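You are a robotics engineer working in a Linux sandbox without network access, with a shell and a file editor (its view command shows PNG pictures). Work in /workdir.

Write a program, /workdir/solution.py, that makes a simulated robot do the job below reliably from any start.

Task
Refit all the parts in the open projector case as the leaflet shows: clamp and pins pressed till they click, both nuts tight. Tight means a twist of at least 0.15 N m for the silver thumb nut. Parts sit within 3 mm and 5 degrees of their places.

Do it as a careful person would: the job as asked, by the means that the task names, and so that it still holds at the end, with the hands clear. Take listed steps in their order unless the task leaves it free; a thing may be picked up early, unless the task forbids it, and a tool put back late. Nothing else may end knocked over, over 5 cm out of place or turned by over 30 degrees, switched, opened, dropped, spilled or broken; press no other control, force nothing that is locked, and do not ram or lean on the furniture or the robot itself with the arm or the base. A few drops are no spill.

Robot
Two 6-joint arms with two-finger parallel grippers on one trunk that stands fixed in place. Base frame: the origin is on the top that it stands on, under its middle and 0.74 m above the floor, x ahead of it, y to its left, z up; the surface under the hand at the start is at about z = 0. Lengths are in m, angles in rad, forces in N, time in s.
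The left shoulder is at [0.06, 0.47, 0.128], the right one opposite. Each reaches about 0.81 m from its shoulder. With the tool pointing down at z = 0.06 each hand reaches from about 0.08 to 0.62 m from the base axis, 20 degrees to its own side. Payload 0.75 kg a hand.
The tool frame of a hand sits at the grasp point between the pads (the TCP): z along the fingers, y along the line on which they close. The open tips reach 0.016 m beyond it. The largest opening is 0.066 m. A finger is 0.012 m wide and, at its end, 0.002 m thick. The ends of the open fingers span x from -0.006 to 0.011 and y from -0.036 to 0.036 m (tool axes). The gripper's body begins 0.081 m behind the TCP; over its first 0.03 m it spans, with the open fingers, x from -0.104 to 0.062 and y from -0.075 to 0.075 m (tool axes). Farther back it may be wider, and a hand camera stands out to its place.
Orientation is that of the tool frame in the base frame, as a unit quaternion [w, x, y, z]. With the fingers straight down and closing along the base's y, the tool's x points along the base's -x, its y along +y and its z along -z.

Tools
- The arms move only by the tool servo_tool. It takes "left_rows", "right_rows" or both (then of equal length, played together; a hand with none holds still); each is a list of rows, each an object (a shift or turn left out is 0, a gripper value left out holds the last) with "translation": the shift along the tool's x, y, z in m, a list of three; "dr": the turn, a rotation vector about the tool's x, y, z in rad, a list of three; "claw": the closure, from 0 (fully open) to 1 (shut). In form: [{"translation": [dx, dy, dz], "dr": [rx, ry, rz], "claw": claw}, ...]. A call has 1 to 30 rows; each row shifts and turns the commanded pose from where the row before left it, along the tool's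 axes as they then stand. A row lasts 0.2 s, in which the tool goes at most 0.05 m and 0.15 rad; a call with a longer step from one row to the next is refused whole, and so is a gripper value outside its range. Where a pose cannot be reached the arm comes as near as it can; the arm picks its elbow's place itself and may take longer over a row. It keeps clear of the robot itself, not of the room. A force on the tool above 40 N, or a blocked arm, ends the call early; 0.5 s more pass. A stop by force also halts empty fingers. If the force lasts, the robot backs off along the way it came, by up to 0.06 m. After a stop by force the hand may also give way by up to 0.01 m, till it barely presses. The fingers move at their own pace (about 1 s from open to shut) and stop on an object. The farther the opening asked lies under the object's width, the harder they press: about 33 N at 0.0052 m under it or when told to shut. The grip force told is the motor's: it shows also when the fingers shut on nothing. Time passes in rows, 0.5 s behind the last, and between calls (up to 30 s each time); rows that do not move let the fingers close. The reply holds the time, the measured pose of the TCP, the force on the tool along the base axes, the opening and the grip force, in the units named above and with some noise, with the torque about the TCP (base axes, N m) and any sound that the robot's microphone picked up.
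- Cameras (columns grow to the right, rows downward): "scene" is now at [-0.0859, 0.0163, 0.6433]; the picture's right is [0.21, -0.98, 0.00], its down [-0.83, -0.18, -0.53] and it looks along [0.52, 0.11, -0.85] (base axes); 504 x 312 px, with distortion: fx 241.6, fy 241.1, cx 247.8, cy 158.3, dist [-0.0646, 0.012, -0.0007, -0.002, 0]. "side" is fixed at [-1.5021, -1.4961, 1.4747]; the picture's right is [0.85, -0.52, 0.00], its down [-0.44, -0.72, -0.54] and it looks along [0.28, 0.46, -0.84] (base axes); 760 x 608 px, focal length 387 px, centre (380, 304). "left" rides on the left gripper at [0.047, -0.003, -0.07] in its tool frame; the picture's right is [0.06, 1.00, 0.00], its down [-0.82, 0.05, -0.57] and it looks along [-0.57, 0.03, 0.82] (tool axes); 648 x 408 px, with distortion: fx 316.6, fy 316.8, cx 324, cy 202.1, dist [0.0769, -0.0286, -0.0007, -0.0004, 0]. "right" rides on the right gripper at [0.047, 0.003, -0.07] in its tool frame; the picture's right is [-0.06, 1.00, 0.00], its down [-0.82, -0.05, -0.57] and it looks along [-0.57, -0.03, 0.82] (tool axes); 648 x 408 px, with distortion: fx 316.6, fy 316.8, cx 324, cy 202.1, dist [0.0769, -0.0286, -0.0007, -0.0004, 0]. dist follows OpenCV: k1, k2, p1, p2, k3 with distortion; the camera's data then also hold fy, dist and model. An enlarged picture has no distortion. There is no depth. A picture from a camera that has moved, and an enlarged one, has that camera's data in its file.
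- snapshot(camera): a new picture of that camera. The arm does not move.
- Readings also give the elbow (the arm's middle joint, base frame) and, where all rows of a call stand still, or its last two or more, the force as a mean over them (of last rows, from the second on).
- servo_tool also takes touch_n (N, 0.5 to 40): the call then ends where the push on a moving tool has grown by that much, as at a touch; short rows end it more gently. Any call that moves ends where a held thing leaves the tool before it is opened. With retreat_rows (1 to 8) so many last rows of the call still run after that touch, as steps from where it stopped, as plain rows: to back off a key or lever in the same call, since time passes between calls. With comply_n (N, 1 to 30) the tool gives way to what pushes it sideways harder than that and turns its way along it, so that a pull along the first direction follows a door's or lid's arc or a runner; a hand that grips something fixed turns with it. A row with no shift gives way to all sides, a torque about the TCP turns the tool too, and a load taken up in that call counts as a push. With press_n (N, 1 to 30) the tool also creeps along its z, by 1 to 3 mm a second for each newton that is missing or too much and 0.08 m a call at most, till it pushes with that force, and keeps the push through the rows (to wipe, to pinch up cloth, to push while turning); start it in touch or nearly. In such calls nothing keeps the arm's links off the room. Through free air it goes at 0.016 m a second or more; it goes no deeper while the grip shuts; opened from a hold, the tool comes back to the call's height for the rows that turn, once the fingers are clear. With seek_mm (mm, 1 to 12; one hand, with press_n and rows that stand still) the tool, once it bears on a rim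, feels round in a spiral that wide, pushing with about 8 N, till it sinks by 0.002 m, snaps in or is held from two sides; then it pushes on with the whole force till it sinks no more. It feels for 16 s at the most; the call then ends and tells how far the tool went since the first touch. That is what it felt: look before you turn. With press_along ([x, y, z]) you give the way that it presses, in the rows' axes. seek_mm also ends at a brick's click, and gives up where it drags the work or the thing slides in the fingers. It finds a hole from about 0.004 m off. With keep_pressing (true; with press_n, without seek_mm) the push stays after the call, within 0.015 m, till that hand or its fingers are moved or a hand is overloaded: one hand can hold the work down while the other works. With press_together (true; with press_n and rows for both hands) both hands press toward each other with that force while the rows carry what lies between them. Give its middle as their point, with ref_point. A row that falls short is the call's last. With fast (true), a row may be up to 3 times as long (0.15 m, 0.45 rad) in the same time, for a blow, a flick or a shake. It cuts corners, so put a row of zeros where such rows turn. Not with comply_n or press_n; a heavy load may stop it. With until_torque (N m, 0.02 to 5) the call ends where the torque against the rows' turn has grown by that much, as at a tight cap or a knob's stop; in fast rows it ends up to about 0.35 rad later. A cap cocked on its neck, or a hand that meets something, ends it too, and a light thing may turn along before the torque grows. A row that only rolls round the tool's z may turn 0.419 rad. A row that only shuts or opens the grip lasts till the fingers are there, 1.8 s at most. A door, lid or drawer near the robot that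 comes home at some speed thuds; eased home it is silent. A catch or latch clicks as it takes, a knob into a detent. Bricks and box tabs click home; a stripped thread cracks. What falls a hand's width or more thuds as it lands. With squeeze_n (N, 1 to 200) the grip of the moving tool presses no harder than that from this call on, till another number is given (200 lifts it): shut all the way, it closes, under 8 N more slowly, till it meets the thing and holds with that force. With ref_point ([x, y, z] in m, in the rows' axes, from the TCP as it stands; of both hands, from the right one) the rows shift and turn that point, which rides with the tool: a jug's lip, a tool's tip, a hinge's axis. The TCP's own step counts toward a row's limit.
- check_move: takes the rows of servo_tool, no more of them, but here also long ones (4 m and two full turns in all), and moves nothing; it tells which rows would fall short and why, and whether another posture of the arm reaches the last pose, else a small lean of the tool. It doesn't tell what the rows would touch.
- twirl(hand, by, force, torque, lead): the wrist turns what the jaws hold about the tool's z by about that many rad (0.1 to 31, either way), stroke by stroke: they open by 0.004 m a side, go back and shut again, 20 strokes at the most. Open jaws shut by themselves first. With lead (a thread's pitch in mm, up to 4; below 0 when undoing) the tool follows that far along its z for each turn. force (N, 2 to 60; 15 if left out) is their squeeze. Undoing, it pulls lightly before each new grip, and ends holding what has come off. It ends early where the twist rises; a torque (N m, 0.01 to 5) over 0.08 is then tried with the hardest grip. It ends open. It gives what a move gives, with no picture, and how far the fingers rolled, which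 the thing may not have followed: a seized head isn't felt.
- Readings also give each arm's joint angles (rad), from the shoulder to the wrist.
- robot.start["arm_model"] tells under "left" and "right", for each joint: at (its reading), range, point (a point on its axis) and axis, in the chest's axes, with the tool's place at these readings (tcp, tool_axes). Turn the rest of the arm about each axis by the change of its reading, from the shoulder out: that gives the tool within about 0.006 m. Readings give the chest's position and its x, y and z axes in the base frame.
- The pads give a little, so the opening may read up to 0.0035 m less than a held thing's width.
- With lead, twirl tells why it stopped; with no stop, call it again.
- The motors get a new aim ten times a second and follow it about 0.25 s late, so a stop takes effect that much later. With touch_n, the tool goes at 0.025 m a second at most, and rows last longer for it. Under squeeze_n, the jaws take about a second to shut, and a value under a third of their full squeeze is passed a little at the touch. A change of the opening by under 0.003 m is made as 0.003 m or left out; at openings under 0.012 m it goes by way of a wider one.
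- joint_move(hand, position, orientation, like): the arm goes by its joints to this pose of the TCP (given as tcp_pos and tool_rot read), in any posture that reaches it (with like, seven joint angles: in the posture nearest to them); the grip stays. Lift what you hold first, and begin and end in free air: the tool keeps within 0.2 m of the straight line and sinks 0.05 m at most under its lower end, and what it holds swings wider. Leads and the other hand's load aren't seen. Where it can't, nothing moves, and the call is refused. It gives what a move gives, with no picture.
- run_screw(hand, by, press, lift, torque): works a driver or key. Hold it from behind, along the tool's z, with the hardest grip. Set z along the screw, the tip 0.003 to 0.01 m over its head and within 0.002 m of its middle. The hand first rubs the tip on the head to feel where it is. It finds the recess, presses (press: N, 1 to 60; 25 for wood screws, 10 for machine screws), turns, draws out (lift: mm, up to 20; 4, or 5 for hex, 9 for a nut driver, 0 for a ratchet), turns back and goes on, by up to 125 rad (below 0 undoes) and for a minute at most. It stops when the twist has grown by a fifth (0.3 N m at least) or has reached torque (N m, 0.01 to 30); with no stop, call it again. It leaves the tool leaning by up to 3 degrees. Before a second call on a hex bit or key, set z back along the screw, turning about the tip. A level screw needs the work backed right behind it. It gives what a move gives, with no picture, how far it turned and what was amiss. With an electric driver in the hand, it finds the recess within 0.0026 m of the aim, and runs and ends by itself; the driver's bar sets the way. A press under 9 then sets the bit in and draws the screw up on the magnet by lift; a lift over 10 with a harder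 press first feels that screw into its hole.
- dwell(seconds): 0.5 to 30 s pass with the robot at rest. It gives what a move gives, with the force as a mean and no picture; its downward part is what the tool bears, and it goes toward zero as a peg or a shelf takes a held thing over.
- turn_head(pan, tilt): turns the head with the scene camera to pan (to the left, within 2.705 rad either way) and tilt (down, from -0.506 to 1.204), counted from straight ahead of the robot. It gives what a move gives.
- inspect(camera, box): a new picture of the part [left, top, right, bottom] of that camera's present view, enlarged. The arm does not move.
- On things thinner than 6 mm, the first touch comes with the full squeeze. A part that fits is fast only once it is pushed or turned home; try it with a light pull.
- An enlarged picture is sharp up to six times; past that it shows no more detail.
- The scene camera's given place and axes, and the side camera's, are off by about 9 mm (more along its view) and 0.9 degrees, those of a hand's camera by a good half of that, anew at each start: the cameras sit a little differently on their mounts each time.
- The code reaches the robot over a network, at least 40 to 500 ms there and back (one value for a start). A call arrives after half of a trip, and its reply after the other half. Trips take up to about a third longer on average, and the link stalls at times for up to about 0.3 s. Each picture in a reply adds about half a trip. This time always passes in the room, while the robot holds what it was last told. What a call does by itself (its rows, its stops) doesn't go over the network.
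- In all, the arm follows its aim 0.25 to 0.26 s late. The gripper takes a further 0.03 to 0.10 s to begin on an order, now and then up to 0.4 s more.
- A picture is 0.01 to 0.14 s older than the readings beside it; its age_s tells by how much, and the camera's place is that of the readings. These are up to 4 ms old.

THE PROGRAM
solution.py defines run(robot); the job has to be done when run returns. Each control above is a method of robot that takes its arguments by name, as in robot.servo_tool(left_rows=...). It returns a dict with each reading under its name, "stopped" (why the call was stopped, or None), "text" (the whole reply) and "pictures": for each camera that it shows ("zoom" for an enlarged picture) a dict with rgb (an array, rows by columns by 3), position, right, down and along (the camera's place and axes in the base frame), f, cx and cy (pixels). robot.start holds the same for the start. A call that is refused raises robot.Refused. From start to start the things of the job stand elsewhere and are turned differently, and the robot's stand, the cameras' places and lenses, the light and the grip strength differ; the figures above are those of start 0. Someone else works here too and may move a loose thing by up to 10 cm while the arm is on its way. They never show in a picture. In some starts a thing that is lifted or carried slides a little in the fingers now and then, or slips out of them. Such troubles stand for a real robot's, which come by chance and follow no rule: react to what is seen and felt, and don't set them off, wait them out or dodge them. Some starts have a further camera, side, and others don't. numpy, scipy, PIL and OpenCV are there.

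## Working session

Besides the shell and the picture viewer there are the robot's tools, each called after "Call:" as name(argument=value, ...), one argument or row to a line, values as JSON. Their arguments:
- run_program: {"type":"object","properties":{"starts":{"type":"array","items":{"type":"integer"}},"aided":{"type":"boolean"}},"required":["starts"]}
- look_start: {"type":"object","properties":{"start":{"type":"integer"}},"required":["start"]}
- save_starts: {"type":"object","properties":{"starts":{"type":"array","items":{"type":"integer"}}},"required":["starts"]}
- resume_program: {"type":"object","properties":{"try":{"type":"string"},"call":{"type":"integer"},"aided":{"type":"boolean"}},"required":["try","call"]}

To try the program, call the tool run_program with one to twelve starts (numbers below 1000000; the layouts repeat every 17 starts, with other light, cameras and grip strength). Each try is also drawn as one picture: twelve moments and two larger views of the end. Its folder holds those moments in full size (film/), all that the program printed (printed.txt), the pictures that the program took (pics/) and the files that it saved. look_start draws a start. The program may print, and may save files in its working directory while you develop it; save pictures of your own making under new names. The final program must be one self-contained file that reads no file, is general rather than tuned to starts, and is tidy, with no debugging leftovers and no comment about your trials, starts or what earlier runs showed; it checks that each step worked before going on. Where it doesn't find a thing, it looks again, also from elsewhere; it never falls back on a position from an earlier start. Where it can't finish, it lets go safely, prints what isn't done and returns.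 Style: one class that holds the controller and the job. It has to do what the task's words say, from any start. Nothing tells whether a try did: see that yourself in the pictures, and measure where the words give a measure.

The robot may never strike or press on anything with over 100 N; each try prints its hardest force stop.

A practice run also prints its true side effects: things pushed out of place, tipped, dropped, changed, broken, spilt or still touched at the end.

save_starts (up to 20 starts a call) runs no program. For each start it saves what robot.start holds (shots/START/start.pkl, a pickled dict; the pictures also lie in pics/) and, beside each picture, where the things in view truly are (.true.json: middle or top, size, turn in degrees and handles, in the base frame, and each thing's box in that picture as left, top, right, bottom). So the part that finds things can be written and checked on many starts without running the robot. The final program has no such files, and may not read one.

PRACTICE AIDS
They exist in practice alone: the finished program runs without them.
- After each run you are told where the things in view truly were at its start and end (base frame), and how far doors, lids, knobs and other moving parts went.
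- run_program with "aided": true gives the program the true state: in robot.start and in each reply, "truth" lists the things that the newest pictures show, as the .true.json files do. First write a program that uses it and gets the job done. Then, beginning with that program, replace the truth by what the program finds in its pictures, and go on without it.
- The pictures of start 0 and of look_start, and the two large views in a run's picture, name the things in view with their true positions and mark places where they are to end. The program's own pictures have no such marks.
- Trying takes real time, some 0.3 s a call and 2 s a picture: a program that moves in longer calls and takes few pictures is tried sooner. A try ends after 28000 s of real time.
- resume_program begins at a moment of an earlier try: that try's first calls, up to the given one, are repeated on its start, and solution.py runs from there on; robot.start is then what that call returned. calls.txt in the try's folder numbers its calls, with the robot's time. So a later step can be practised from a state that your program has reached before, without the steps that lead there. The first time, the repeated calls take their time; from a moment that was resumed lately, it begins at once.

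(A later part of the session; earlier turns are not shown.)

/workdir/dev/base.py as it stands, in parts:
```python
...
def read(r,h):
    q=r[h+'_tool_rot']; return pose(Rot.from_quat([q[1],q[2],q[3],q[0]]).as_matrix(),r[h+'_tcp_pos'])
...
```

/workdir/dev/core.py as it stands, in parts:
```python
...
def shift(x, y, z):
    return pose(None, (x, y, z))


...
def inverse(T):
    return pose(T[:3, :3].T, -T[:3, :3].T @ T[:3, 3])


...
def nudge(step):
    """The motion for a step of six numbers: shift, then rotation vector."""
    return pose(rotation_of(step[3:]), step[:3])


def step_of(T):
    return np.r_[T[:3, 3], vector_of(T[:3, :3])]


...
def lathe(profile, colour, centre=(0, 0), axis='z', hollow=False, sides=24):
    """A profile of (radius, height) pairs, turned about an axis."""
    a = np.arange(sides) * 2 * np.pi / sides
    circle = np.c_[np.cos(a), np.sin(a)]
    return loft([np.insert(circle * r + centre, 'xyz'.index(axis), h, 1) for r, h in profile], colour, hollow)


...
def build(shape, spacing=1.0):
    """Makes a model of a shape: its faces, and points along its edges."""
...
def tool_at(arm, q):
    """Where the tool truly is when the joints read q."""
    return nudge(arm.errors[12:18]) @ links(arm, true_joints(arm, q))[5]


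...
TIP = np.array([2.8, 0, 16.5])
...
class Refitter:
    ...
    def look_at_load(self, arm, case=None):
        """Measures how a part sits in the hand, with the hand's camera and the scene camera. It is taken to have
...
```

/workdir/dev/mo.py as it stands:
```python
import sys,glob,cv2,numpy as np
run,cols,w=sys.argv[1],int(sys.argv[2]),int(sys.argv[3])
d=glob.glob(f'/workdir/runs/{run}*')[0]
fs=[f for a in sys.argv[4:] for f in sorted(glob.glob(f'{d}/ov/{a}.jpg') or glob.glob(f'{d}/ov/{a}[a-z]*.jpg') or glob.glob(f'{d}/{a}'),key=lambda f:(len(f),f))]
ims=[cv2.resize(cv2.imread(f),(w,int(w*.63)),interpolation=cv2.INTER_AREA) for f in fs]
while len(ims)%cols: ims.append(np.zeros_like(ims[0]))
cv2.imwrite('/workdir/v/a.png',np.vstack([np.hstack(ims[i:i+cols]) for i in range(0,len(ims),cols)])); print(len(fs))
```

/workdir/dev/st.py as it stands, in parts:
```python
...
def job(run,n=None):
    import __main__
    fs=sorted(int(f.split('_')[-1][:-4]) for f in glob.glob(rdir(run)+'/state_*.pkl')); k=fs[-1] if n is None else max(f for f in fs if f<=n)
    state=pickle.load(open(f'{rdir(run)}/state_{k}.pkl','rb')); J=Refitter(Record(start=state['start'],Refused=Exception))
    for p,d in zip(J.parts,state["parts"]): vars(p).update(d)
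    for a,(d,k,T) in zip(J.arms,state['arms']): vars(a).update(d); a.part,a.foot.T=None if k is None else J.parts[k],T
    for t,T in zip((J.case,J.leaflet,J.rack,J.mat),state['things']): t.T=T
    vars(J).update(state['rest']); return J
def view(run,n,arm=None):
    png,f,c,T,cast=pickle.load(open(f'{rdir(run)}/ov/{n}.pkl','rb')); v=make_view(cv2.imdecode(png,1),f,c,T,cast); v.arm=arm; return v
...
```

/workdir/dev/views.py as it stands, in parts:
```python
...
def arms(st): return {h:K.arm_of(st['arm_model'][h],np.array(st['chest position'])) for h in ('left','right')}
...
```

View /workdir/v/a.png

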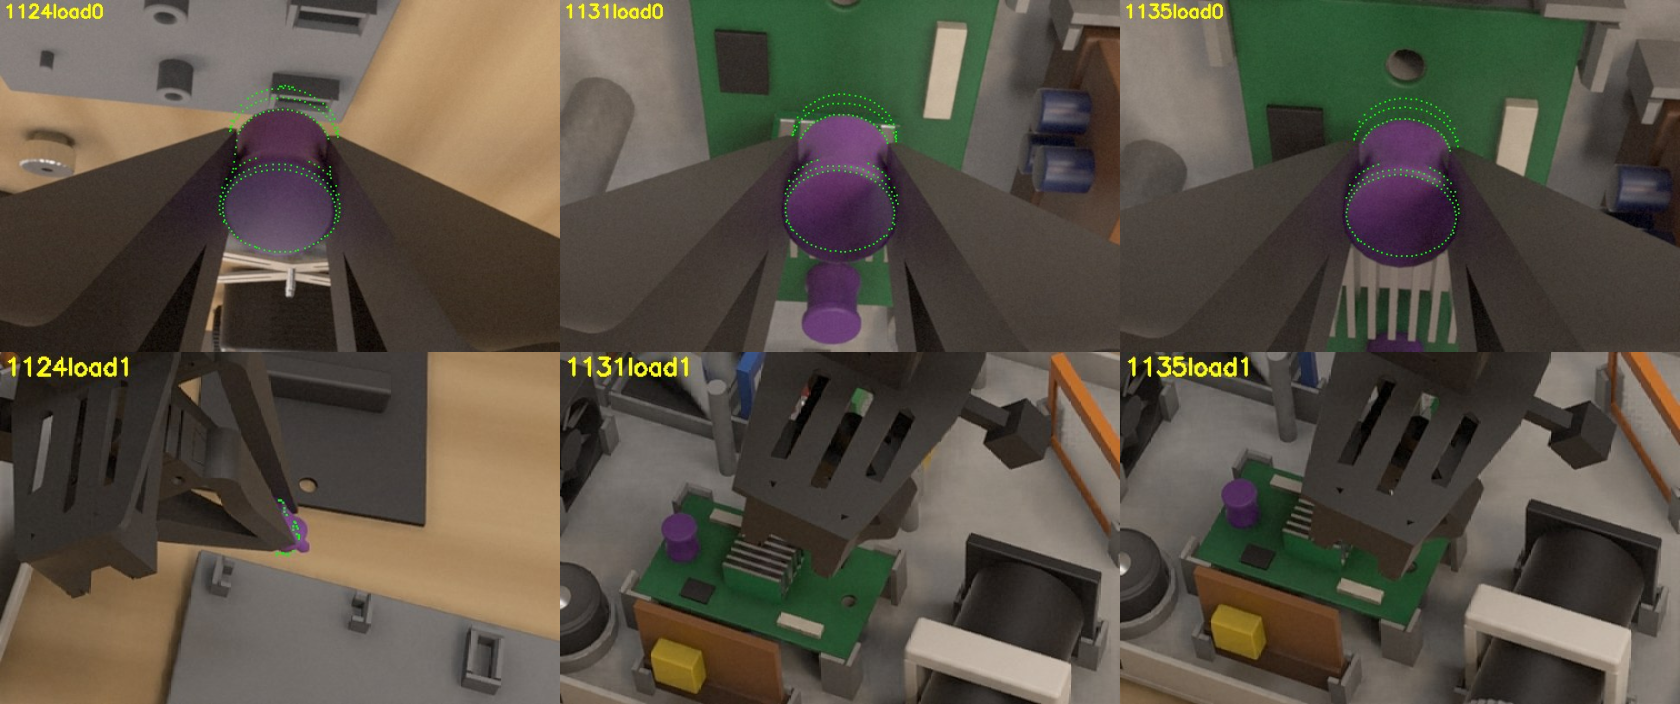

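```bash
cd /workdir/dev; cat vision.py | sed -n 1,260p
```

```text
from geom import *


# ---------------------------------------------------------------- pictures and models in them

WOOD = (180, 137, 88)


def make_view(rgb, f, centre, T, cast=1.0):
    """A picture without distortion, taken from the camera pose T, with its light evened out on the table's wood.
    Where it shows too little wood, the camera's colour cast is taken as given."""
    sample = rgb[::4, ::4].reshape(-1, 3) * cast + 1.0
    warmth, redness = np.log(sample[:, 0] / sample[:, 2]), np.log(sample[:, 0] / sample[:, 1])
    wood = (np.abs(warmth - 0.76) < 0.22) & (np.abs(redness - 0.39 * warmth) < 0.09) & (sample[:, 0] > 60)
    gain = cast * np.full(3, 165 / np.percentile(sample.mean(1), 90))
    if wood.mean() > 0.06:
        gain = WOOD / np.percentile(sample[wood], 60, axis=0)
        gain = cast * gain.mean() * np.clip(gain / gain.mean(), 0.88, 1.13)
    light = np.log(cv2.GaussianBlur(rgb.astype(np.float32), (0, 0), 0.8) * gain.astype(np.float32) + np.float32(20))
    return Record(rgb=rgb, light=light, f=f, centre=np.array(centre, float), T=T, size=np.array(rgb.shape[1::-1]),
                  cast=gain / gain.mean() if wood.mean() > 0.35 else cast, maps={}, arm=None, doubt=0.001)


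def likeness(light, colour):
    """How well pixels go with a colour in any likely shade (0 to 1). A mirror's colour is unknown: not a number."""
    if np.isnan(colour[0]):
        return 1 - 0.4 * likeness(light, WOOD)
    if colour == WOOD:
        red, green, blue = np.moveaxis(np.log(np.exp(light) - 18), -1, 0)
        off = ((red - blue - 0.76) / 0.2) ** 2 + ((red - green - 0.385 * (red - blue)) / 0.055) ** 2
        return 1 / (1 + (off + (np.maximum(4.3 - red, 0) / 0.2) ** 2) ** 3)
    tone = np.log(np.array(colour, np.float32) + 20)
    level, hue = light.mean(-1), tone - tone.mean()
    tint = light - level[..., None]
    depth = np.clip(tint @ hue / (hue @ hue + 1e-6), 0.62, 1.45)
    off = ((tint - depth[..., None] * hue) ** 2).sum(-1) / (0.11 ** 2 + 0.2 ** 2 * (hue @ hue))
    shade = np.maximum(np.abs(level - tone.mean() + 0.15) - 0.45, 0) / 0.2
    return 1 / (1 + 0.25 * (off + shade ** 2) ** 2)


def project(view, points):
    """Pixels of points given in the camera's frame."""
    return points[..., :2] / np.maximum(points[..., 2:], 1e-3) * view.f + view.centre


def pixels(view, points):
    return project(view, apply(inverse(view.T), points))


def rays(view, uv):
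    uv = (np.asarray(uv, float) - view.centre) / view.f
    return np.concatenate([uv, np.ones_like(uv[..., :1])], -1) @ view.T[:3, :3].T


def on_level(view, uv, z):
    """Where the lines of sight through pixels reach the height z."""
    ray = rays(view, uv)
    return view.T[:3, 3] + ray * (z - view.T[2, 3]) / np.minimum(ray[..., 2:], -1e-3)


def cut_near(polygon, near):
    out = []
    for a, b in zip(polygon, np.roll(polygon, -1, 0)):
        if a[2] >= near:
            out.append(a)
        if (a[2] >= near) != (b[2] >= near):
            out.append(a + (b - a) * (near - a[2]) / (b[2] - a[2]))
    return np.array(out)


def render(view, things, under=None):
    """Draws (model, pose) pairs, over an earlier drawing if given. Face 0 is the background."""
    width, height = view.size
    if under is None:
        face, nearness = np.zeros((height, width), np.int32), np.zeros((height, width), np.float32)
        normals, colours, owners = [np.array([[0, 0, 1.0]])], [np.full((1, 3), np.nan)], [[-1]]
    else:
        face, nearness = under.face.copy(), under.nearness.copy()
        normals, colours, owners = [under.normals], [under.colours], [np.full(len(under.normals), -1)]
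    xs = ((np.arange(width) - view.centre[0]) / view.f).astype(np.float32)
    ys = ((np.arange(height) - view.centre[1]) / view.f).astype(np.float32)[:, None]
    firsts = []
    for index, (model, T) in enumerate(things):
        first = sum(map(len, normals))
        firsts.append(first)
        normals.append(model.normals @ T[:3, :3].T)
        colours.append(model.colours)
        owners.append(np.full(len(model.faces), index))
        M = inverse(view.T) @ T
        corners, facing = apply(M, model.corners), model.normals @ M[:3, :3].T
        offset = (facing * apply(M, model.anchors)).sum(1)
        uv = project(view, corners)
        low, high = (op.reduceat(np.c_[uv, corners[:, 2]][model.flat], model.starts) for op in (np.minimum, np.maximum))
        cut = low[:, 2] < 8
        inside = (high[:, :2] >= 0).all(1) & (low[:, :2] < view.size).all(1)
        planes = (facing / np.minimum(offset, -1e-6)[:, None]).astype(np.float32)
        for k in np.flatnonzero((offset < -1e-3) & (high[:, 2] > 8) & (inside | cut)):
            outline = project(view, cut_near(corners[model.faces[k]], 8)) if cut[k] else uv[model.faces[k]]
            lo, hi = (outline.min(0), outline.max(0)) if cut[k] else (low[k], high[k])
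            x0, y0 = max(int(lo[0]), 0), max(int(lo[1]), 0)
            x1, y1 = min(int(hi[0]) + 2, width), min(int(hi[1]) + 2, height)
            if x1 <= x0 or y1 <= y0:
                continue
            mask = np.zeros((y1 - y0, x1 - x0), np.uint8)
            cv2.fillPoly(mask, [((outline - (x0, y0)) * 16).astype(np.int32)], 1, shift=4)
            a, b, c = planes[k]
            depth = np.minimum(a * xs[x0:x1] + (b * ys[y0:y1] + c), np.float32(1 / max(low[k, 2], 8)))
            win = (mask > 0) & (depth > nearness[y0:y1, x0:x1])
            nearness[y0:y1, x0:x1][win] = depth[win]
            face[y0:y1, x0:x1][win] = first + k
    normals, colours = np.concatenate(normals), np.concatenate(colours)
    return Record(face=face, nearness=nearness, normals=normals, colours=colours, firsts=firsts,
                  owner=np.concatenate(owners), tone=np.log(colours * (0.7 + 0.3 * normals[:, 2:]) + 20))


def window(view, model, T, under=None):
    """The part of a view, and of a drawing of it, that a model takes up."""
    uv = pixels(view, apply(T, model.corners))
    low = np.clip(uv.min(0) - 12, 0, view.size - 2).astype(int)
    high = np.clip(uv.max(0) + 12, low + 2, view.size).astype(int)
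    area = np.s_[low[1]:high[1], low[0]:high[0]]
    if under is not None:
        under = Record(**{**vars(under), 'face': under.face[area], 'nearness': under.nearness[area]})
    return Record(f=view.f, T=view.T, centre=view.centre - low, size=high - low, corner=low, area=area), under


def outline(view, model, T, under=None, gap=4.0):
    """The points of a model's edges that should show in a view, about `gap` pixels apart."""
    view, under = window(view, model, T, under)
    drawn = render(view, [(model, T)], under)
    M = inverse(view.T) @ T
    front = (model.normals * (apply(inverse(M), np.zeros(3)) - model.anchors)).sum(1) > 0
    a, b = front[model.sides].T
    index = np.flatnonzero(np.where(model.sharp, a | b, a != b))
    points = apply(M, model.points[index])
    uv = project(view, points)
    keep = (points[:, 2] > 10) & (uv > 4).all(1) & (uv < view.size - 5).all(1)
    index, points, uv = index[keep], points[keep], uv[keep]
    along = (project(view, points + 0.01 * model.tangents[index] @ M[:3, :3].T) - uv) * 100
    across = unit(along)[:, ::-1] * (1, -1)
    faces, depths = [], []
    for side in (-1.6, 1.6):
        u, v = np.round(uv + side * across).astype(int).T
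        faces.append(drawn.face[v, u])
        depths.append(1 / np.maximum(drawn.nearness[v, u], 1e-5) - points[:, 2])
    slack = 0.6 + 5 * points[:, 2] / view.f
    own = [(face[:, None] == model.sides[index] + drawn.firsts[0]).any(1) for face in faces]
    close = [(np.abs(depth) < slack) & (drawn.owner[face] == 0) for face, depth in zip(faces, depths)]
    seen = (own[0] | own[1] | ((close[0] | close[1]) & ~model.sharp[index]))
    seen &= (own[0] | (depths[0] > -slack)) & (own[1] | (depths[1] > -slack))
    contrast = drawn.tone[faces[1]] - drawn.tone[faces[0]]
    differs = ((drawn.normals[faces[0]] * drawn.normals[faces[1]]).sum(1) < 0.95) \
        | ~(np.abs(contrast).max(1) < 0.1) | (np.abs(depths[0] - depths[1]) > 2 * slack)
    keep = np.flatnonzero(seen & differs & (np.linalg.norm(along, axis=1) > 0.2 * view.f / points[:, 2]))
    cell = np.c_[uv[keep] // gap, np.round(across[keep] * np.sign(across[keep] @ (1, 0.3))[:, None] * 1.5)]
    keep = keep[np.unique(cell @ (1e7, 1e3, 10, 1), return_index=True)[1]]
    return Record(index=index[keep], points=model.points[index[keep]], uv=uv[keep] + view.corner,
                  across=across[keep], contrast=np.nan_to_num(contrast[keep]), drawn=drawn, window=view)


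def slopes(view, T, points, across):
    """How many pixels edge points move across their edges for a small step of the model."""
    M = inverse(view.T) @ T
    p = apply(M, points)
    pull = np.c_[across, -(across * p[:, :2]).sum(1) / p[:, 2]] * (view.f / p[:, 2:]) @ M[:3, :3]
    return np.c_[pull, np.cross(points, pull)]


def edges_near(view, line, reach, most=5):
    """The strongest steps of brightness across each edge point: their offsets and strengths (0 to 1)."""
    offsets = np.arange(-reach - 2, reach + 3, dtype=np.float32)
    centre = line.uv[:, None] + offsets[:, None] * line.across[:, None]
    along = (line.across[:, ::-1] * (1, -1))[:, None]
    profile = sum(cv2.remap(view.light, (centre + t * along).astype(np.float32), None, cv2.INTER_LINEAR,
                            borderMode=cv2.BORDER_REPLICATE) for t in (-1.5, 0, 1.5)) / 3
    slope = (profile[:, 2:] - profile[:, :-2]) / 2
    size = np.sqrt((slope ** 2).mean(2))
    left, mid, right = size[:, :-2], size[:, 1:-1], size[:, 2:]
    place = offsets[2:-2] + 0.5 * (right - left) / np.maximum(2 * mid - left - right, 1e-6)
    agree = (unit(slope[:, 1:-1]) * unit(line.contrast)[:, None]).sum(2)
    sure = np.clip(np.linalg.norm(line.contrast, axis=1) / 0.4, 0, 1)[:, None]
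    strength = mid ** 2 / (mid ** 2 + 0.022 ** 2) * (1 - 0.42 * sure * (1 - agree)) * ((mid >= left) & (mid > right))
    best = np.argsort(-strength * (1 - 0.3 * np.abs(offsets[2:-2]) / reach), 1)[:, :most]
    strength = np.take_along_axis(strength, best, 1)
    return np.take_along_axis(place, best, 1) * (strength > 0), strength


def settle_edges(J, places, strengths, noise, prior, drift, widths):
    """The step that lays edge points on the steps found near them, by annealed soft matching."""
    step, information = np.zeros(J.shape[1]), prior
    for width in widths:
        error = places - (J @ step)[:, None]
        match = strengths * np.exp(-0.5 * (error / width) ** 2)
        match /= (match.sum(1, keepdims=True) + 0.25) * (4 * width ** 2 + noise[:, None])
        information = J.T @ (J * match.sum(1, keepdims=True)) + prior
        step += np.linalg.solve(information, J.T @ (match * error).sum(1) - prior @ (drift + step))
    return step, information


def fit(views, model, T, covariance, reaches=(8, 4), unders=None, expected=None, gap=4.0, rough=0.0):
    """Refines a model's pose on the edges in views. The pose is expected at `expected` (else T), with the given
    covariance in the model's frame. Each edge of the model may be off by `rough` mm, and each view by its doubt."""
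    expected, offsets = T if expected is None else expected, np.zeros(2 * len(views))
    prior = np.diag(np.r_[np.zeros(6), np.repeat([view.doubt for view in views], 2) ** -2.0])
    prior[:6, :6] = np.linalg.inv(covariance)
    for reach in reaches:
        rows = []
        for k, (view, under) in enumerate(zip(views, unders or [None] * len(views))):
            line = outline(view, model, T, under, gap)
            if len(line.uv):
                scale = view.f / apply(inverse(view.T) @ T, line.points)[:, 2]
                aside = np.kron(np.eye(len(views))[k], line.across * scale[:, None])
                line.uv = line.uv + scale[:, None] * offsets[2 * k:2 * k + 2]
                edge = model.edge_of[line.index]
                rows.append((np.c_[slopes(view, T, line.points, line.across), aside], *edges_near(view, line, reach),
                             np.maximum(np.bincount(edge)[edge] / 2, 3) * (rough * scale) ** 2))
        if not rows:
            return Record(T=T, covariance=covariance, score=0.0, count=0)
        J, places, strengths, noise = map(np.concatenate, zip(*rows))
        step, information = settle_edges(J, places, strengths, noise, prior,
                                         np.r_[step_of(inverse(expected) @ T), offsets], np.geomspace(reach / 2.2, 0.7, 14))
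        T, offsets = T @ nudge(step[:6]), offsets + step[6:]
    slack = 0.9 + 0.15 * np.sqrt(noise)[:, None] * bool(rough)
    hit = (strengths * np.exp(-0.5 * ((places - (J @ step)[:, None]) / slack) ** 2)).max(1)
    return Record(T=T, covariance=np.linalg.inv(information)[:6, :6], score=hit.mean(), count=len(hit))


def colour_match(view, model, T, under=None):
    """How well a model's colours go with a view, and the share of the model that is not hidden there."""
    part, under = window(view, model, T, under)
    drawn = render(part, [(model, T)], under)
    seen = drawn.owner[drawn.face] == 0
    if seen.sum() < 20:
        return 0.0, 0.0
    every = 1 + seen.sum() // 3000
    light, kinds = view.light[part.area][seen][::every], model.kinds[drawn.face[seen][::every] - drawn.firsts[0]]
    match = sum(likeness(light[kinds == k], model.palette[k]).sum() for k in np.unique(kinds)) / len(kinds)
    hull = cv2.convexHull(pixels(view, apply(T, model.corners)).astype(np.float32))
    frame = (np.array([(0, 0), (1, 0), (1, 1), (0, 1)]) * view.size).astype(np.float32)
    framed = cv2.intersectConvexConvex(hull, frame)[0] / max(cv2.contourArea(hull), 1)
    return float(match), framed * seen.sum() / np.count_nonzero(render(part, [(model, T)]).face)


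# ---------------------------------------------------------------- finding things

def shrunk(picture, scale):
    return cv2.blur(picture, (scale | 1, scale | 1))[::scale, ::scale]


def edge_maps(view, scale):
    """For 8 directions, how clearly the picture has such an edge at each of its `scale` times larger pixels."""
    if 'edges' not in view.maps:
        gx, gy = (cv2.Sobel(view.light, cv2.CV_32F, *d, scale=1 / 8) for d in ((1, 0), (0, 1)))
        best = (gx ** 2 + gy ** 2).argmax(2)[..., None]
        gx, gy = (np.take_along_axis(g, best, 2)[..., 0] for g in (gx, gy))
        size = gx ** 2 + gy ** 2
        size, direction = size / (size + 0.035 ** 2), np.arctan2(gy, gx)
        view.maps['edges'] = [(size * np.cos(direction - np.float32(k * np.pi / 8)) ** 10 * 255).astype(np.uint8)
                              for k in range(8)]
    if scale not in view.maps:
```

```bash
cd /workdir/dev; grep -E "look (first|second) pin" /workdir/runs/031_start{9,12}/trace.txt | cut -c19-120; python mo.py 031_start14 3 560 1106load0 1110look 1112look 106[0-9]look 108[0-9]look 109[0-9]look
```

```text
start9/trace.txt:908 1251 look first pin True 0.48 [ 0.4 -0.9  1.1] [ 1.4 -0.6 -0.1]
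start9/trace.txt:910 1253 look first pin True 0.49 [-0.   0.8 -0.3] [-0.1 -0.  -0.1]
start9/trace.txt:927 1287 look first pin True 0.51 [-0.6 -1.9 -1.8] [ 0.5  0.2 -0.1]
start9/trace.txt:929 1289 look first pin True 0.48 [-0.3 -0.7 -1.5] [0.8 0.3 0.2]
start9/trace.txt:974 1362 look second pin True 0.51 [-1.   0.2  0.1] [ 0.1  1.7 -0.4]
start9/trace.txt:977 1365 look second pin True 0.51 [-0.1  0.1  0.1] [-0.  -0.1  0.1]
start9/trace.txt:994 1396 look second pin True 0.51 [ 0.2 -0.7  0.6] [ 0.2 -0.6 -0.1]
start9/trace.txt:996 1398 look second pin True 0.49 [-0.8 -0.9 -1.8] [ 0.5  0.5 -4.6]
start12/trace.txt:1082 1456 look first pin True 0.48 [ 1.2  0.4 -0.4] [ 0.  -0.3  0.1]
start12/trace.txt:1084 1458 look first pin True 0.48 [-0.1  0.  -0.2] [ 0.  -0.1 -0.1]
start12/trace.txt:1100 1487 look first pin True 0.48 [-1.4 -1.1 -1.5] [ 0.8 -0.3  0.1]
start12/trace.txt:1102 1490 look first pin True 0.45 [-0.8 -0.4 -1.7] [ 1.9  0.  -0.4]
start12/trace.txt:1152 1566 look second pin True 0.54 [ 0.2 -0.   1.3] [ 1.2 -2.  -0.3]
start12/trace.txt:1154 1568 look second pin True 0.59 [-0.1 -0.2  0.2] [0.1 0.2 0.2]
start12/trace.txt:1171 1602 look second pin True 0.49 [-2.3  1.6 -1. ] [-4.2  0.2  0.3]
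start12/trace.txt:1173 1605 look second pin True 0.47 [-1.2  2.6 -1.1] [-4.2  0.  -0.1]
8
```

View /workdir/v/a.png

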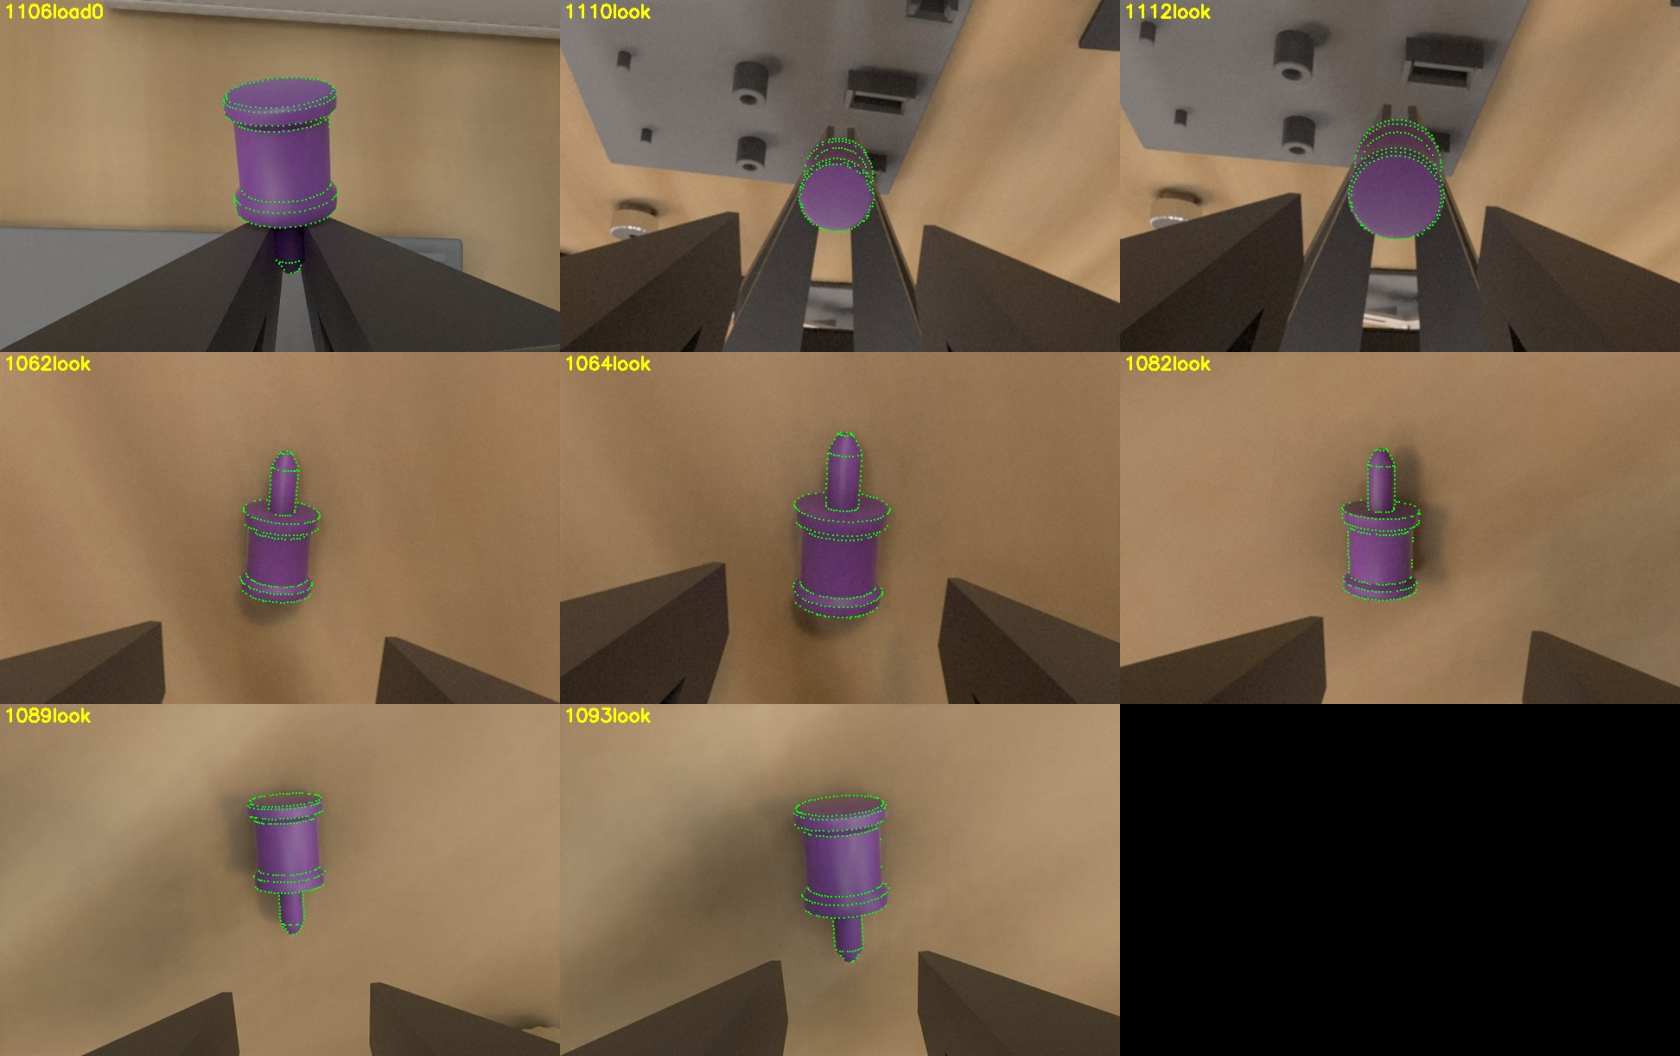

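```bash
cd /workdir/dev; cat geom.py | sed -n 60,175p; cat st.py
```

```text
    return np.block([[R, skew(T[:3, 3]) @ R], [np.zeros((3, 3)), R]])


def spread(mm, degrees):
    """Covariance of a pose from the deviations of its shift and turn."""
    return np.diag(np.r_[np.broadcast_to(mm, 3), np.radians(np.broadcast_to(degrees, 3))] ** 2.0)


def unit(v):
    v = np.asarray(v, float)
    return v / (np.linalg.norm(v, axis=-1, keepdims=True) + 1e-12)


def angle(A, B):
    """Degrees between two orientations."""
    return np.degrees(np.arccos(np.clip((np.trace(A[:3, :3].T @ B[:3, :3]) - 1) / 2, -1, 1)))


# ---------------------------------------------------------------- shapes
# A shape is a list of closed pieces, each (corners, faces, colour).

def loft(rings, colour, closed=False):
    """Skins rings that have equally many corners."""
    n, count = len(rings[0]), len(rings)
    faces = [[k * n + i, k * n + (i + 1) % n, (k + 1) % count * n + (i + 1) % n, (k + 1) % count * n + i]
             for k in range(count if closed else count - 1) for i in range(n)]
    if not closed:
        faces += [list(range(n))[::-1], list(range((count - 1) * n, count * n))]
    return [(np.concatenate(rings).astype(float), faces, colour)]


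def prism(outline, axis, low, high, colour):
    """An outline in the two other axes, drawn out along one."""
    return loft([np.insert(np.array(outline, float), 'xyz'.index(axis), v, 1) for v in (low, high)], colour)


def box(x0, x1, y0, y1, z0, z1, colour):
    return prism([(x0, y0), (x1, y0), (x1, y1), (x0, y1)], 'z', z0, z1, colour)


def lathe(profile, colour, centre=(0, 0), axis='z', hollow=False, sides=24):
    """A profile of (radius, height) pairs, turned about an axis."""
    a = np.arange(sides) * 2 * np.pi / sides
    circle = np.c_[np.cos(a), np.sin(a)]
    return loft([np.insert(circle * r + centre, 'xyz'.index(axis), h, 1) for r, h in profile], colour, hollow)


def rod(radius, low, high, colour, centre=(0, 0), axis='z', sides=24):
    return lathe([(radius, low), (radius, high)], colour, centre, axis, False, sides)


def tube(inner, outer, low, high, colour, centre=(0, 0), axis='z', sides=24):
    return lathe([(inner, low), (outer, low), (outer, high), (inner, high)], colour, centre, axis, True, sides)


def moved(shape, T):
    return [(apply(T, corners), faces, colour) for corners, faces, colour in shape]


def mirrored(shape, axis):
    """The shape and its mirror image."""
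    return shape + moved(shape, np.diag(1.0 - 2 * (np.arange(4) == 'xyz'.index(axis))))


def build(shape, spacing=1.0):
    """Makes a model of a shape: its faces, and points along its edges."""
    corners, faces, normals, colours, edges = [], [], [], [], []
    for points, polygons, colour in shape:
        base = sum(map(len, corners))
        areas = np.array([np.cross(points[p], np.roll(points[p], -1, 0)).sum(0) for p in polygons])
        outward = np.sign(sum(a @ points[p[0]] for a, p in zip(areas, polygons)))
        open_edges = {}
        for polygon, area in zip(polygons, areas):
            for i, j in zip(polygon, polygon[1:] + polygon[:1]):
                other = open_edges.setdefault((min(i, j), max(i, j)), len(faces))
                if other != len(faces):
                    edges.append((base + i, base + j, other, len(faces)))
            faces.append(np.array(polygon) + base)
            normals.append(unit(area * outward))
            colours.append(colour)
        corners.append(points)
    corners, normals, edges = np.concatenate(corners), np.array(normals), np.array(edges)
    along = corners[edges[:, 1]] - corners[edges[:, 0]]
    counts = np.maximum(1, np.round(np.linalg.norm(along, axis=1) / spacing)).astype(int)
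    which = np.repeat(np.arange(len(edges)), counts)
    share = (np.arange(len(which)) - np.repeat(np.cumsum(counts) - counts, counts) + 0.5) / counts[which]
    sides = edges[which, 2:]
    palette = list(dict.fromkeys(colours))
    middle = (corners.min(0) + corners.max(0)) / 2
    return Record(shape=shape, corners=corners, faces=faces, normals=normals, colours=np.array(colours, float),
                  palette=palette, kinds=np.array([palette.index(colour) for colour in colours]), templates={},
                  middle=middle, radius=np.linalg.norm(corners - middle, axis=1).max(),
                  anchors=corners[[f[0] for f in faces]], flat=np.concatenate(faces),
                  starts=np.cumsum([0] + [len(f) for f in faces[:-1]]),
                  points=corners[edges[which, 0]] + along[which] * share[:, None], tangents=unit(along)[which],
                  sides=sides, sharp=(normals[sides[:, 0]] * normals[sides[:, 1]]).sum(1) < 0.91,
                  edge_of=which)
import pickle,glob,sys
import core
from core import *
np.set_printoptions(precision=1,suppress=True,linewidth=200)
def rdir(run): return glob.glob(f'/workdir/runs/{run}*')[0] if '_' not in str(run) else f'/workdir/runs/{run}'
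def job(run,n=None):
    import __main__
    fs=sorted(int(f.split('_')[-1][:-4]) for f in glob.glob(rdir(run)+'/state_*.pkl')); k=fs[-1] if n is None else max(f for f in fs if f<=n)
    state=pickle.load(open(f'{rdir(run)}/state_{k}.pkl','rb')); J=Refitter(Record(start=state['start'],Refused=Exception))
    for p,d in zip(J.parts,state["parts"]): vars(p).update(d)
    for a,(d,k,T) in zip(J.arms,state['arms']): vars(a).update(d); a.part,a.foot.T=None if k is None else J.parts[k],T
    for t,T in zip((J.case,J.leaflet,J.rack,J.mat),state['things']): t.T=T
    vars(J).update(state['rest']); return J
def view(run,n,arm=None):
    png,f,c,T,cast=pickle.load(open(f'{rdir(run)}/ov/{n}.pkl','rb')); v=make_view(cv2.imdecode(png,1),f,c,T,cast); v.arm=arm; return v
def brief(T):
    s=step_of(T); return '%s %s'%(s[:3],np.degrees(s[3:]))
```

```bash
cd /workdir/dev; export OMP_NUM_THREADS=1 OPENBLAS_NUM_THREADS=1; cat > t64.py <<'E'
from st import *
import re
def pin_model(profile,cos,sides=32):
    m=build(lathe(profile,(94,46,98),sides=sides),0.7)
    m.sharp=(m.normals[m.sides[:,0]]*m.normals[m.sides[:,1]]).sum(1)<cos
    return m
old=[(1, -10), (2.4, -7.6), (2.4, 0), (7, 0), (7, 2), (6, 3), (6, 12), (7, 13), (7, 14.6), (6.6, 15)]
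new=[(1, -10), (2.4, -7.6), (2.4, 0), (7, 0), (7, 2), (6, 3), (6, 12), (7, 13), (6.9, 14.9)]
models={'old':pin_model(old,.91),'new':pin_model(new,.5),'sil':pin_model(old,.5)}
for d in sorted(glob.glob('/workdir/runs/02[68]_*')+glob.glob('/workdir/runs/03[12]_*')):
    run=d.split('/')[-1]; L=open(d+'/trace.txt').read().splitlines()
    for i,l in enumerate(L):
        m=re.match(r"(\d+) \d+ PLAN (first|second) pin \('fit_in', '(\w+)'",l)
        if not m: continue
        n=int(m[1]); ll=[x for x in L[i-4:i] if ' load ' in x]
        if not ll or int(ll[-1].split()[0])!=n-1: continue
        nums=[float(x) for x in re.findall(r'-?\d+\.\d*',ll[-1].split('load')[1])]
        J=job(run,n); arm=J.arms[m[3]=='right']; part=arm.part
        D=nudge(np.r_[nums[1:4],np.radians(nums[4:7])])
        before=inverse(shift(*TIP)@D@inverse(shift(*TIP)))@arm.hold
        out=f'{run:12}{n:5} ax {before[:3,2]*57.3}'
        for k,mod in models.items():
            part.kind.model=mod; arm.hold=before; part.T=tool_at(arm,arm.q)@before
            J.hand_view=lambda a,p=None: view(run,n-2,arm); J.scene_view=lambda p: view(run,n-1)
            s=J.look_at_load(arm); e=step_of(inverse(shift(*TIP))@arm.hold@inverse(before)@shift(*TIP))
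            out+=' | %s %.2f x%5.1f z%5.1f a%5.1f'%(k,s,e[0],e[2],np.degrees(e[4]))
        print(out,flush=True)
E
python t64.py
```

```text
026_start3   1051 ax [  0.2   0.  -57.3] | old 0.47 x -1.3 z  0.6 a -0.0 | new 0.55 x -1.0 z -0.3 a  0.6 | sil 0.70 x -1.3 z  0.8 a -0.9
026_start3   1137 ax [ -0.2  -0.  -57.3] | old 0.47 x -1.1 z  0.8 a  0.1 | new 0.56 x -0.7 z -0.7 a  0.5 | sil 0.68 x -1.0 z  0.8 a -0.6
026_start5   1176 ax [ -0.1   0.  -57.3] | old 0.52 x -0.3 z  1.2 a  0.4 | new 0.66 x -0.3 z  1.3 a  1.6 | sil 0.69 x -0.0 z  0.8 a -0.5
026_start5   1241 ax [  0.1   0.  -57.3] | old 0.51 x -0.4 z  0.5 a  0.2 | new 0.62 x -0.2 z -0.2 a  0.8 | sil 0.70 x -0.3 z  0.6 a -0.6
026_start6   1102 ax [ -0.5  -0.  -57.3] | old 0.48 x -0.7 z  0.9 a  0.4 | new 0.63 x -0.3 z -0.2 a  0.9 | sil 0.63 x -0.3 z -0.3 a  0.8
026_start6   1173 ax [ -0.    0.  -57.3] | old 0.48 x -0.7 z -0.3 a -0.0 | new 0.59 x -0.6 z -0.8 a  0.6 | sil 0.66 x -1.0 z  0.5 a -0.7
028_start10   963 ax [ -0.7   0.  -57.3] | old 0.45 x -0.1 z  2.1 a -0.5 | new 0.63 x -0.3 z  2.5 a -1.2 | sil 0.76 x -0.1 z  2.2 a -1.4
028_start10  1034 ax [ -0.1   0.  -57.3] | old 0.46 x -0.5 z -0.1 a -0.3 | new 0.63 x -0.5 z -0.2 a  0.5 | sil 0.64 x -0.5 z -0.2 a  0.6
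028_start2   1123 ax [ -0.1  -0.  -57.3] | old 0.48 x -0.5 z  0.7 a  0.3 | new 0.62 x -0.3 z -0.2 a  0.9 | sil 0.67 x -0.4 z  0.6 a -0.5
028_start2   1222 ax [ -0.2   0.  -57.3] | old 0.49 x -0.4 z  0.2 a -0.0 | new 0.60 x -0.3 z -0.3 a  0.7 | sil 0.67 x -0.4 z  0.6 a -0.6
028_start5    830 ax [ -0.1   0.  -57.3] | old 0.51 x -0.7 z  0.7 a -0.5 | new 0.62 x -0.4 z -0.3 a  0.2 | sil 0.74 x -0.5 z  0.4 a -2.1
028_start5    893 ax [  0.   -0.  -57.3] | old 0.52 x -0.9 z  0.6 a  0.1 | new 0.63 x -1.0 z  0.7 a  1.4 | sil 0.69 x -0.8 z  0.4 a -0.6
031_start12  1113 ax [ -0.6   0.  -57.3] | old 0.46 x -0.1 z  0.1 a  0.1 | new 0.63 x -0.1 z -0.1 a  0.9 | sil 0.61 x  0.1 z -0.6 a  0.4
031_start12  1184 ax [-11.1   0.  -56.2] | old 0.51 x -1.8 z -0.1 a  0.9 | new 0.60 x -2.0 z  0.4 a  0.2 | sil 0.73 x -1.8 z  0.0 a  0.5
031_start14  1032 ax [  0.    0.  -57.3] | old 0.44 x  0.0 z  0.4 a  6.5 | new 0.58 x -0.3 z -1.4 a  1.3 | sil 0.63 x -0.8 z  0.3 a -0.5
031_start14  1125 ax [ -0.2  -0.  -57.3] | old 0.36 x -0.2 z -0.1 a  0.1 | new 0.59 x -0.9 z -0.8 a  1.5 | sil 0.65 x -1.2 z  0.4 a -0.3
031_start14  1299 ax [ -0.4  -0.  -57.3] | old 0.47 x -0.5 z -0.3 a  0.3 | new 0.57 x -0.7 z  0.1 a  0.0 | sil 0.68 x -0.6 z -0.1 a -0.1
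031_start16   923 ax [ -0.1   0.  -57.3] | old 0.49 x -0.5 z  0.5 a  0.7 | new 0.60 x -0.3 z -0.3 a  1.0 | sil 0.73 x -0.4 z  0.5 a -0.3
031_start16   987 ax [ -0.3   0.  -57.3] | old 0.49 x -0.7 z -0.2 a  0.4 | new 0.64 x -0.6 z -0.9 a  1.1 | sil 0.72 x -0.8 z  0.2 a -0.4
031_start9    942 ax [  0.1   0.  -57.3] | old 0.49 x -1.0 z  1.2 a  0.5 | new 0.65 x -1.2 z  1.7 a  1.7 | sil 0.72 x -0.8 z  1.0 a -0.5
031_start9   1007 ax [  0.2  -0.  -57.3] | old 0.49 x -1.0 z  0.6 a  0.5 | new 0.65 x -1.4 z  1.5 a  1.9 | sil 0.75 x -0.9 z  0.5 a -0.4
032_start7   1153 ax [ -0.2  -0.  -57.3] | old 0.51 x -1.1 z  0.5 a  0.0 | new 0.61 x -0.5 z -0.9 a  0.3 | sil 0.75 x -1.0 z  0.5 a -0.7
032_start7   1223 ax [  0.1  -0.  -57.3] | old 0.48 x -0.4 z -0.3 a  0.1 | new 0.59 x -0.4 z -0.4 a  0.1 | sil 0.75 x -0.4 z -0.0 a -0.2
```

```bash
cd /workdir/dev; for r in /workdir/runs/0{26,28,31,32}_*; do echo "$(basename $r): $(awk '/PLAN ((first|second) pin|clamp|filter) \(.fit_in/{f=1;n=0;printf "| %s ", substr($4,1,3); next} /PLAN/{f=0} f&&/bear/{b=$0; gsub(/[\[\]]/," ",b); k=split(b,A," "); if(n==0||A[4]==0||A[4]==6) printf "%s:%s ", A[4], A[k]; n++}' $r/trace.txt)"; done
```

```text
026_start2: | cla 6:-0.9 0:-0.1 | fil 6:-14.2 6:-13.5 | fil 6:-2.9 0:-0.7 6:-0.9 6:4.3 6:10.7 0:11.8 
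026_start3: | cla 6:-0.4 0:0.8 | fil 6:0.7 0:1. 6:-4.9 6:-0.2 6:-0.1 0:-0.4 | fir 6:-6.4 0:-0.8 | sec 6:-4.6 0:0.7 
026_start5: | cla 6:0.5 0:1.5 | fil 6:-13. 6:-12.7 0:3.1 6:-3.9 6:-0.6 6:-0.6 0:-1.4 | fir 6:-2. 0:1.2 | sec 6:-3.7 0:1.5 
026_start6: | cla 6:0.1 6:0.3 0:1.3 | fil 6:-11.9 6:-11.2 0:0.4 6:-5.8 6:-3.3 6:-1. 6:-0. 6:0.3 | fir 6:-4. 0:-0.2 | sec 6:-5.9 0:-1. 
026_start7: | cla 6:-0.5 0:0.7 | fil 6:0.1 0:0.1 6:-4.2 6:-0.6 6:0.3 6:0.3 0:0.1 
026_start8: | cla 6:-2.9 6:-2.6 0:9.8 6:-1. 6:3.5 6:9.1 0:7.5 6:-3.1 6:-2.8 0:17.5 | cla 
028_start10: | cla 6:-1.2 0:-0.1 | fil 6:0.5 0:0.5 | fir 6:-0.9 0:-0.8 | sec 6:-5.1 0:0.9 
028_start2: | cla 6:-1. 0:-0.1 | fil 6:-10.8 0:1.5 | fir 6:-4.4 0:0.2 | sec 6:-3.6 0:0.7 
028_start5: | cla 6:-0.4 0:0.8 | fil 6:-12.5 6:-12.4 0:2.2 | fir 6:-2.1 0:1.5 | sec 6:-4.9 0:-0.4 
028_start8: | cla 6:-1.3 6:-1.2 0:20.4 | cla 
028_start9: | cla 6:0.7 6:1.6 0:1.3 | fil 6:-13.1 6:-12.6 0:0.5 
031_start12: | cla 6:0.1 0:1. | fil 6:-13.6 6:-13.1 0:1. | fir 6:-3.5 0:0.5 | sec 6:-5.3 0:-0.5 
031_start14: | cla 6:-1.1 0:0.2 | fil 6:-15.7 0:-2.2 6:-4.3 6:0.1 6:0.2 0:-0.2 | fir 6:-4.5 0:0.8 | sec 6:-7.2 0:3.4 6:-5.5 0:-0.7 | sec 6:-5.5 6:-5.2 0:-0.4 
031_start16: | cla 6:-0.5 0:0.6 | fil 6:-13.3 6:-13. 0:0.2 | fir 6:-4.5 0:0.5 | sec 6:-4.8 0:0.8 
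031_start9: | cla 6:0. 0:0.8 | fil 6:-10.7 6:-9.2 6:-8.4 6:-7.7 0:0.5 | fir 6:-4.4 0:0.8 | sec 6:-4.7 0:0.4 
032_start7: | fir 6:-6. 0:-0.1 | sec 6:-4.4 0:0.7 
```

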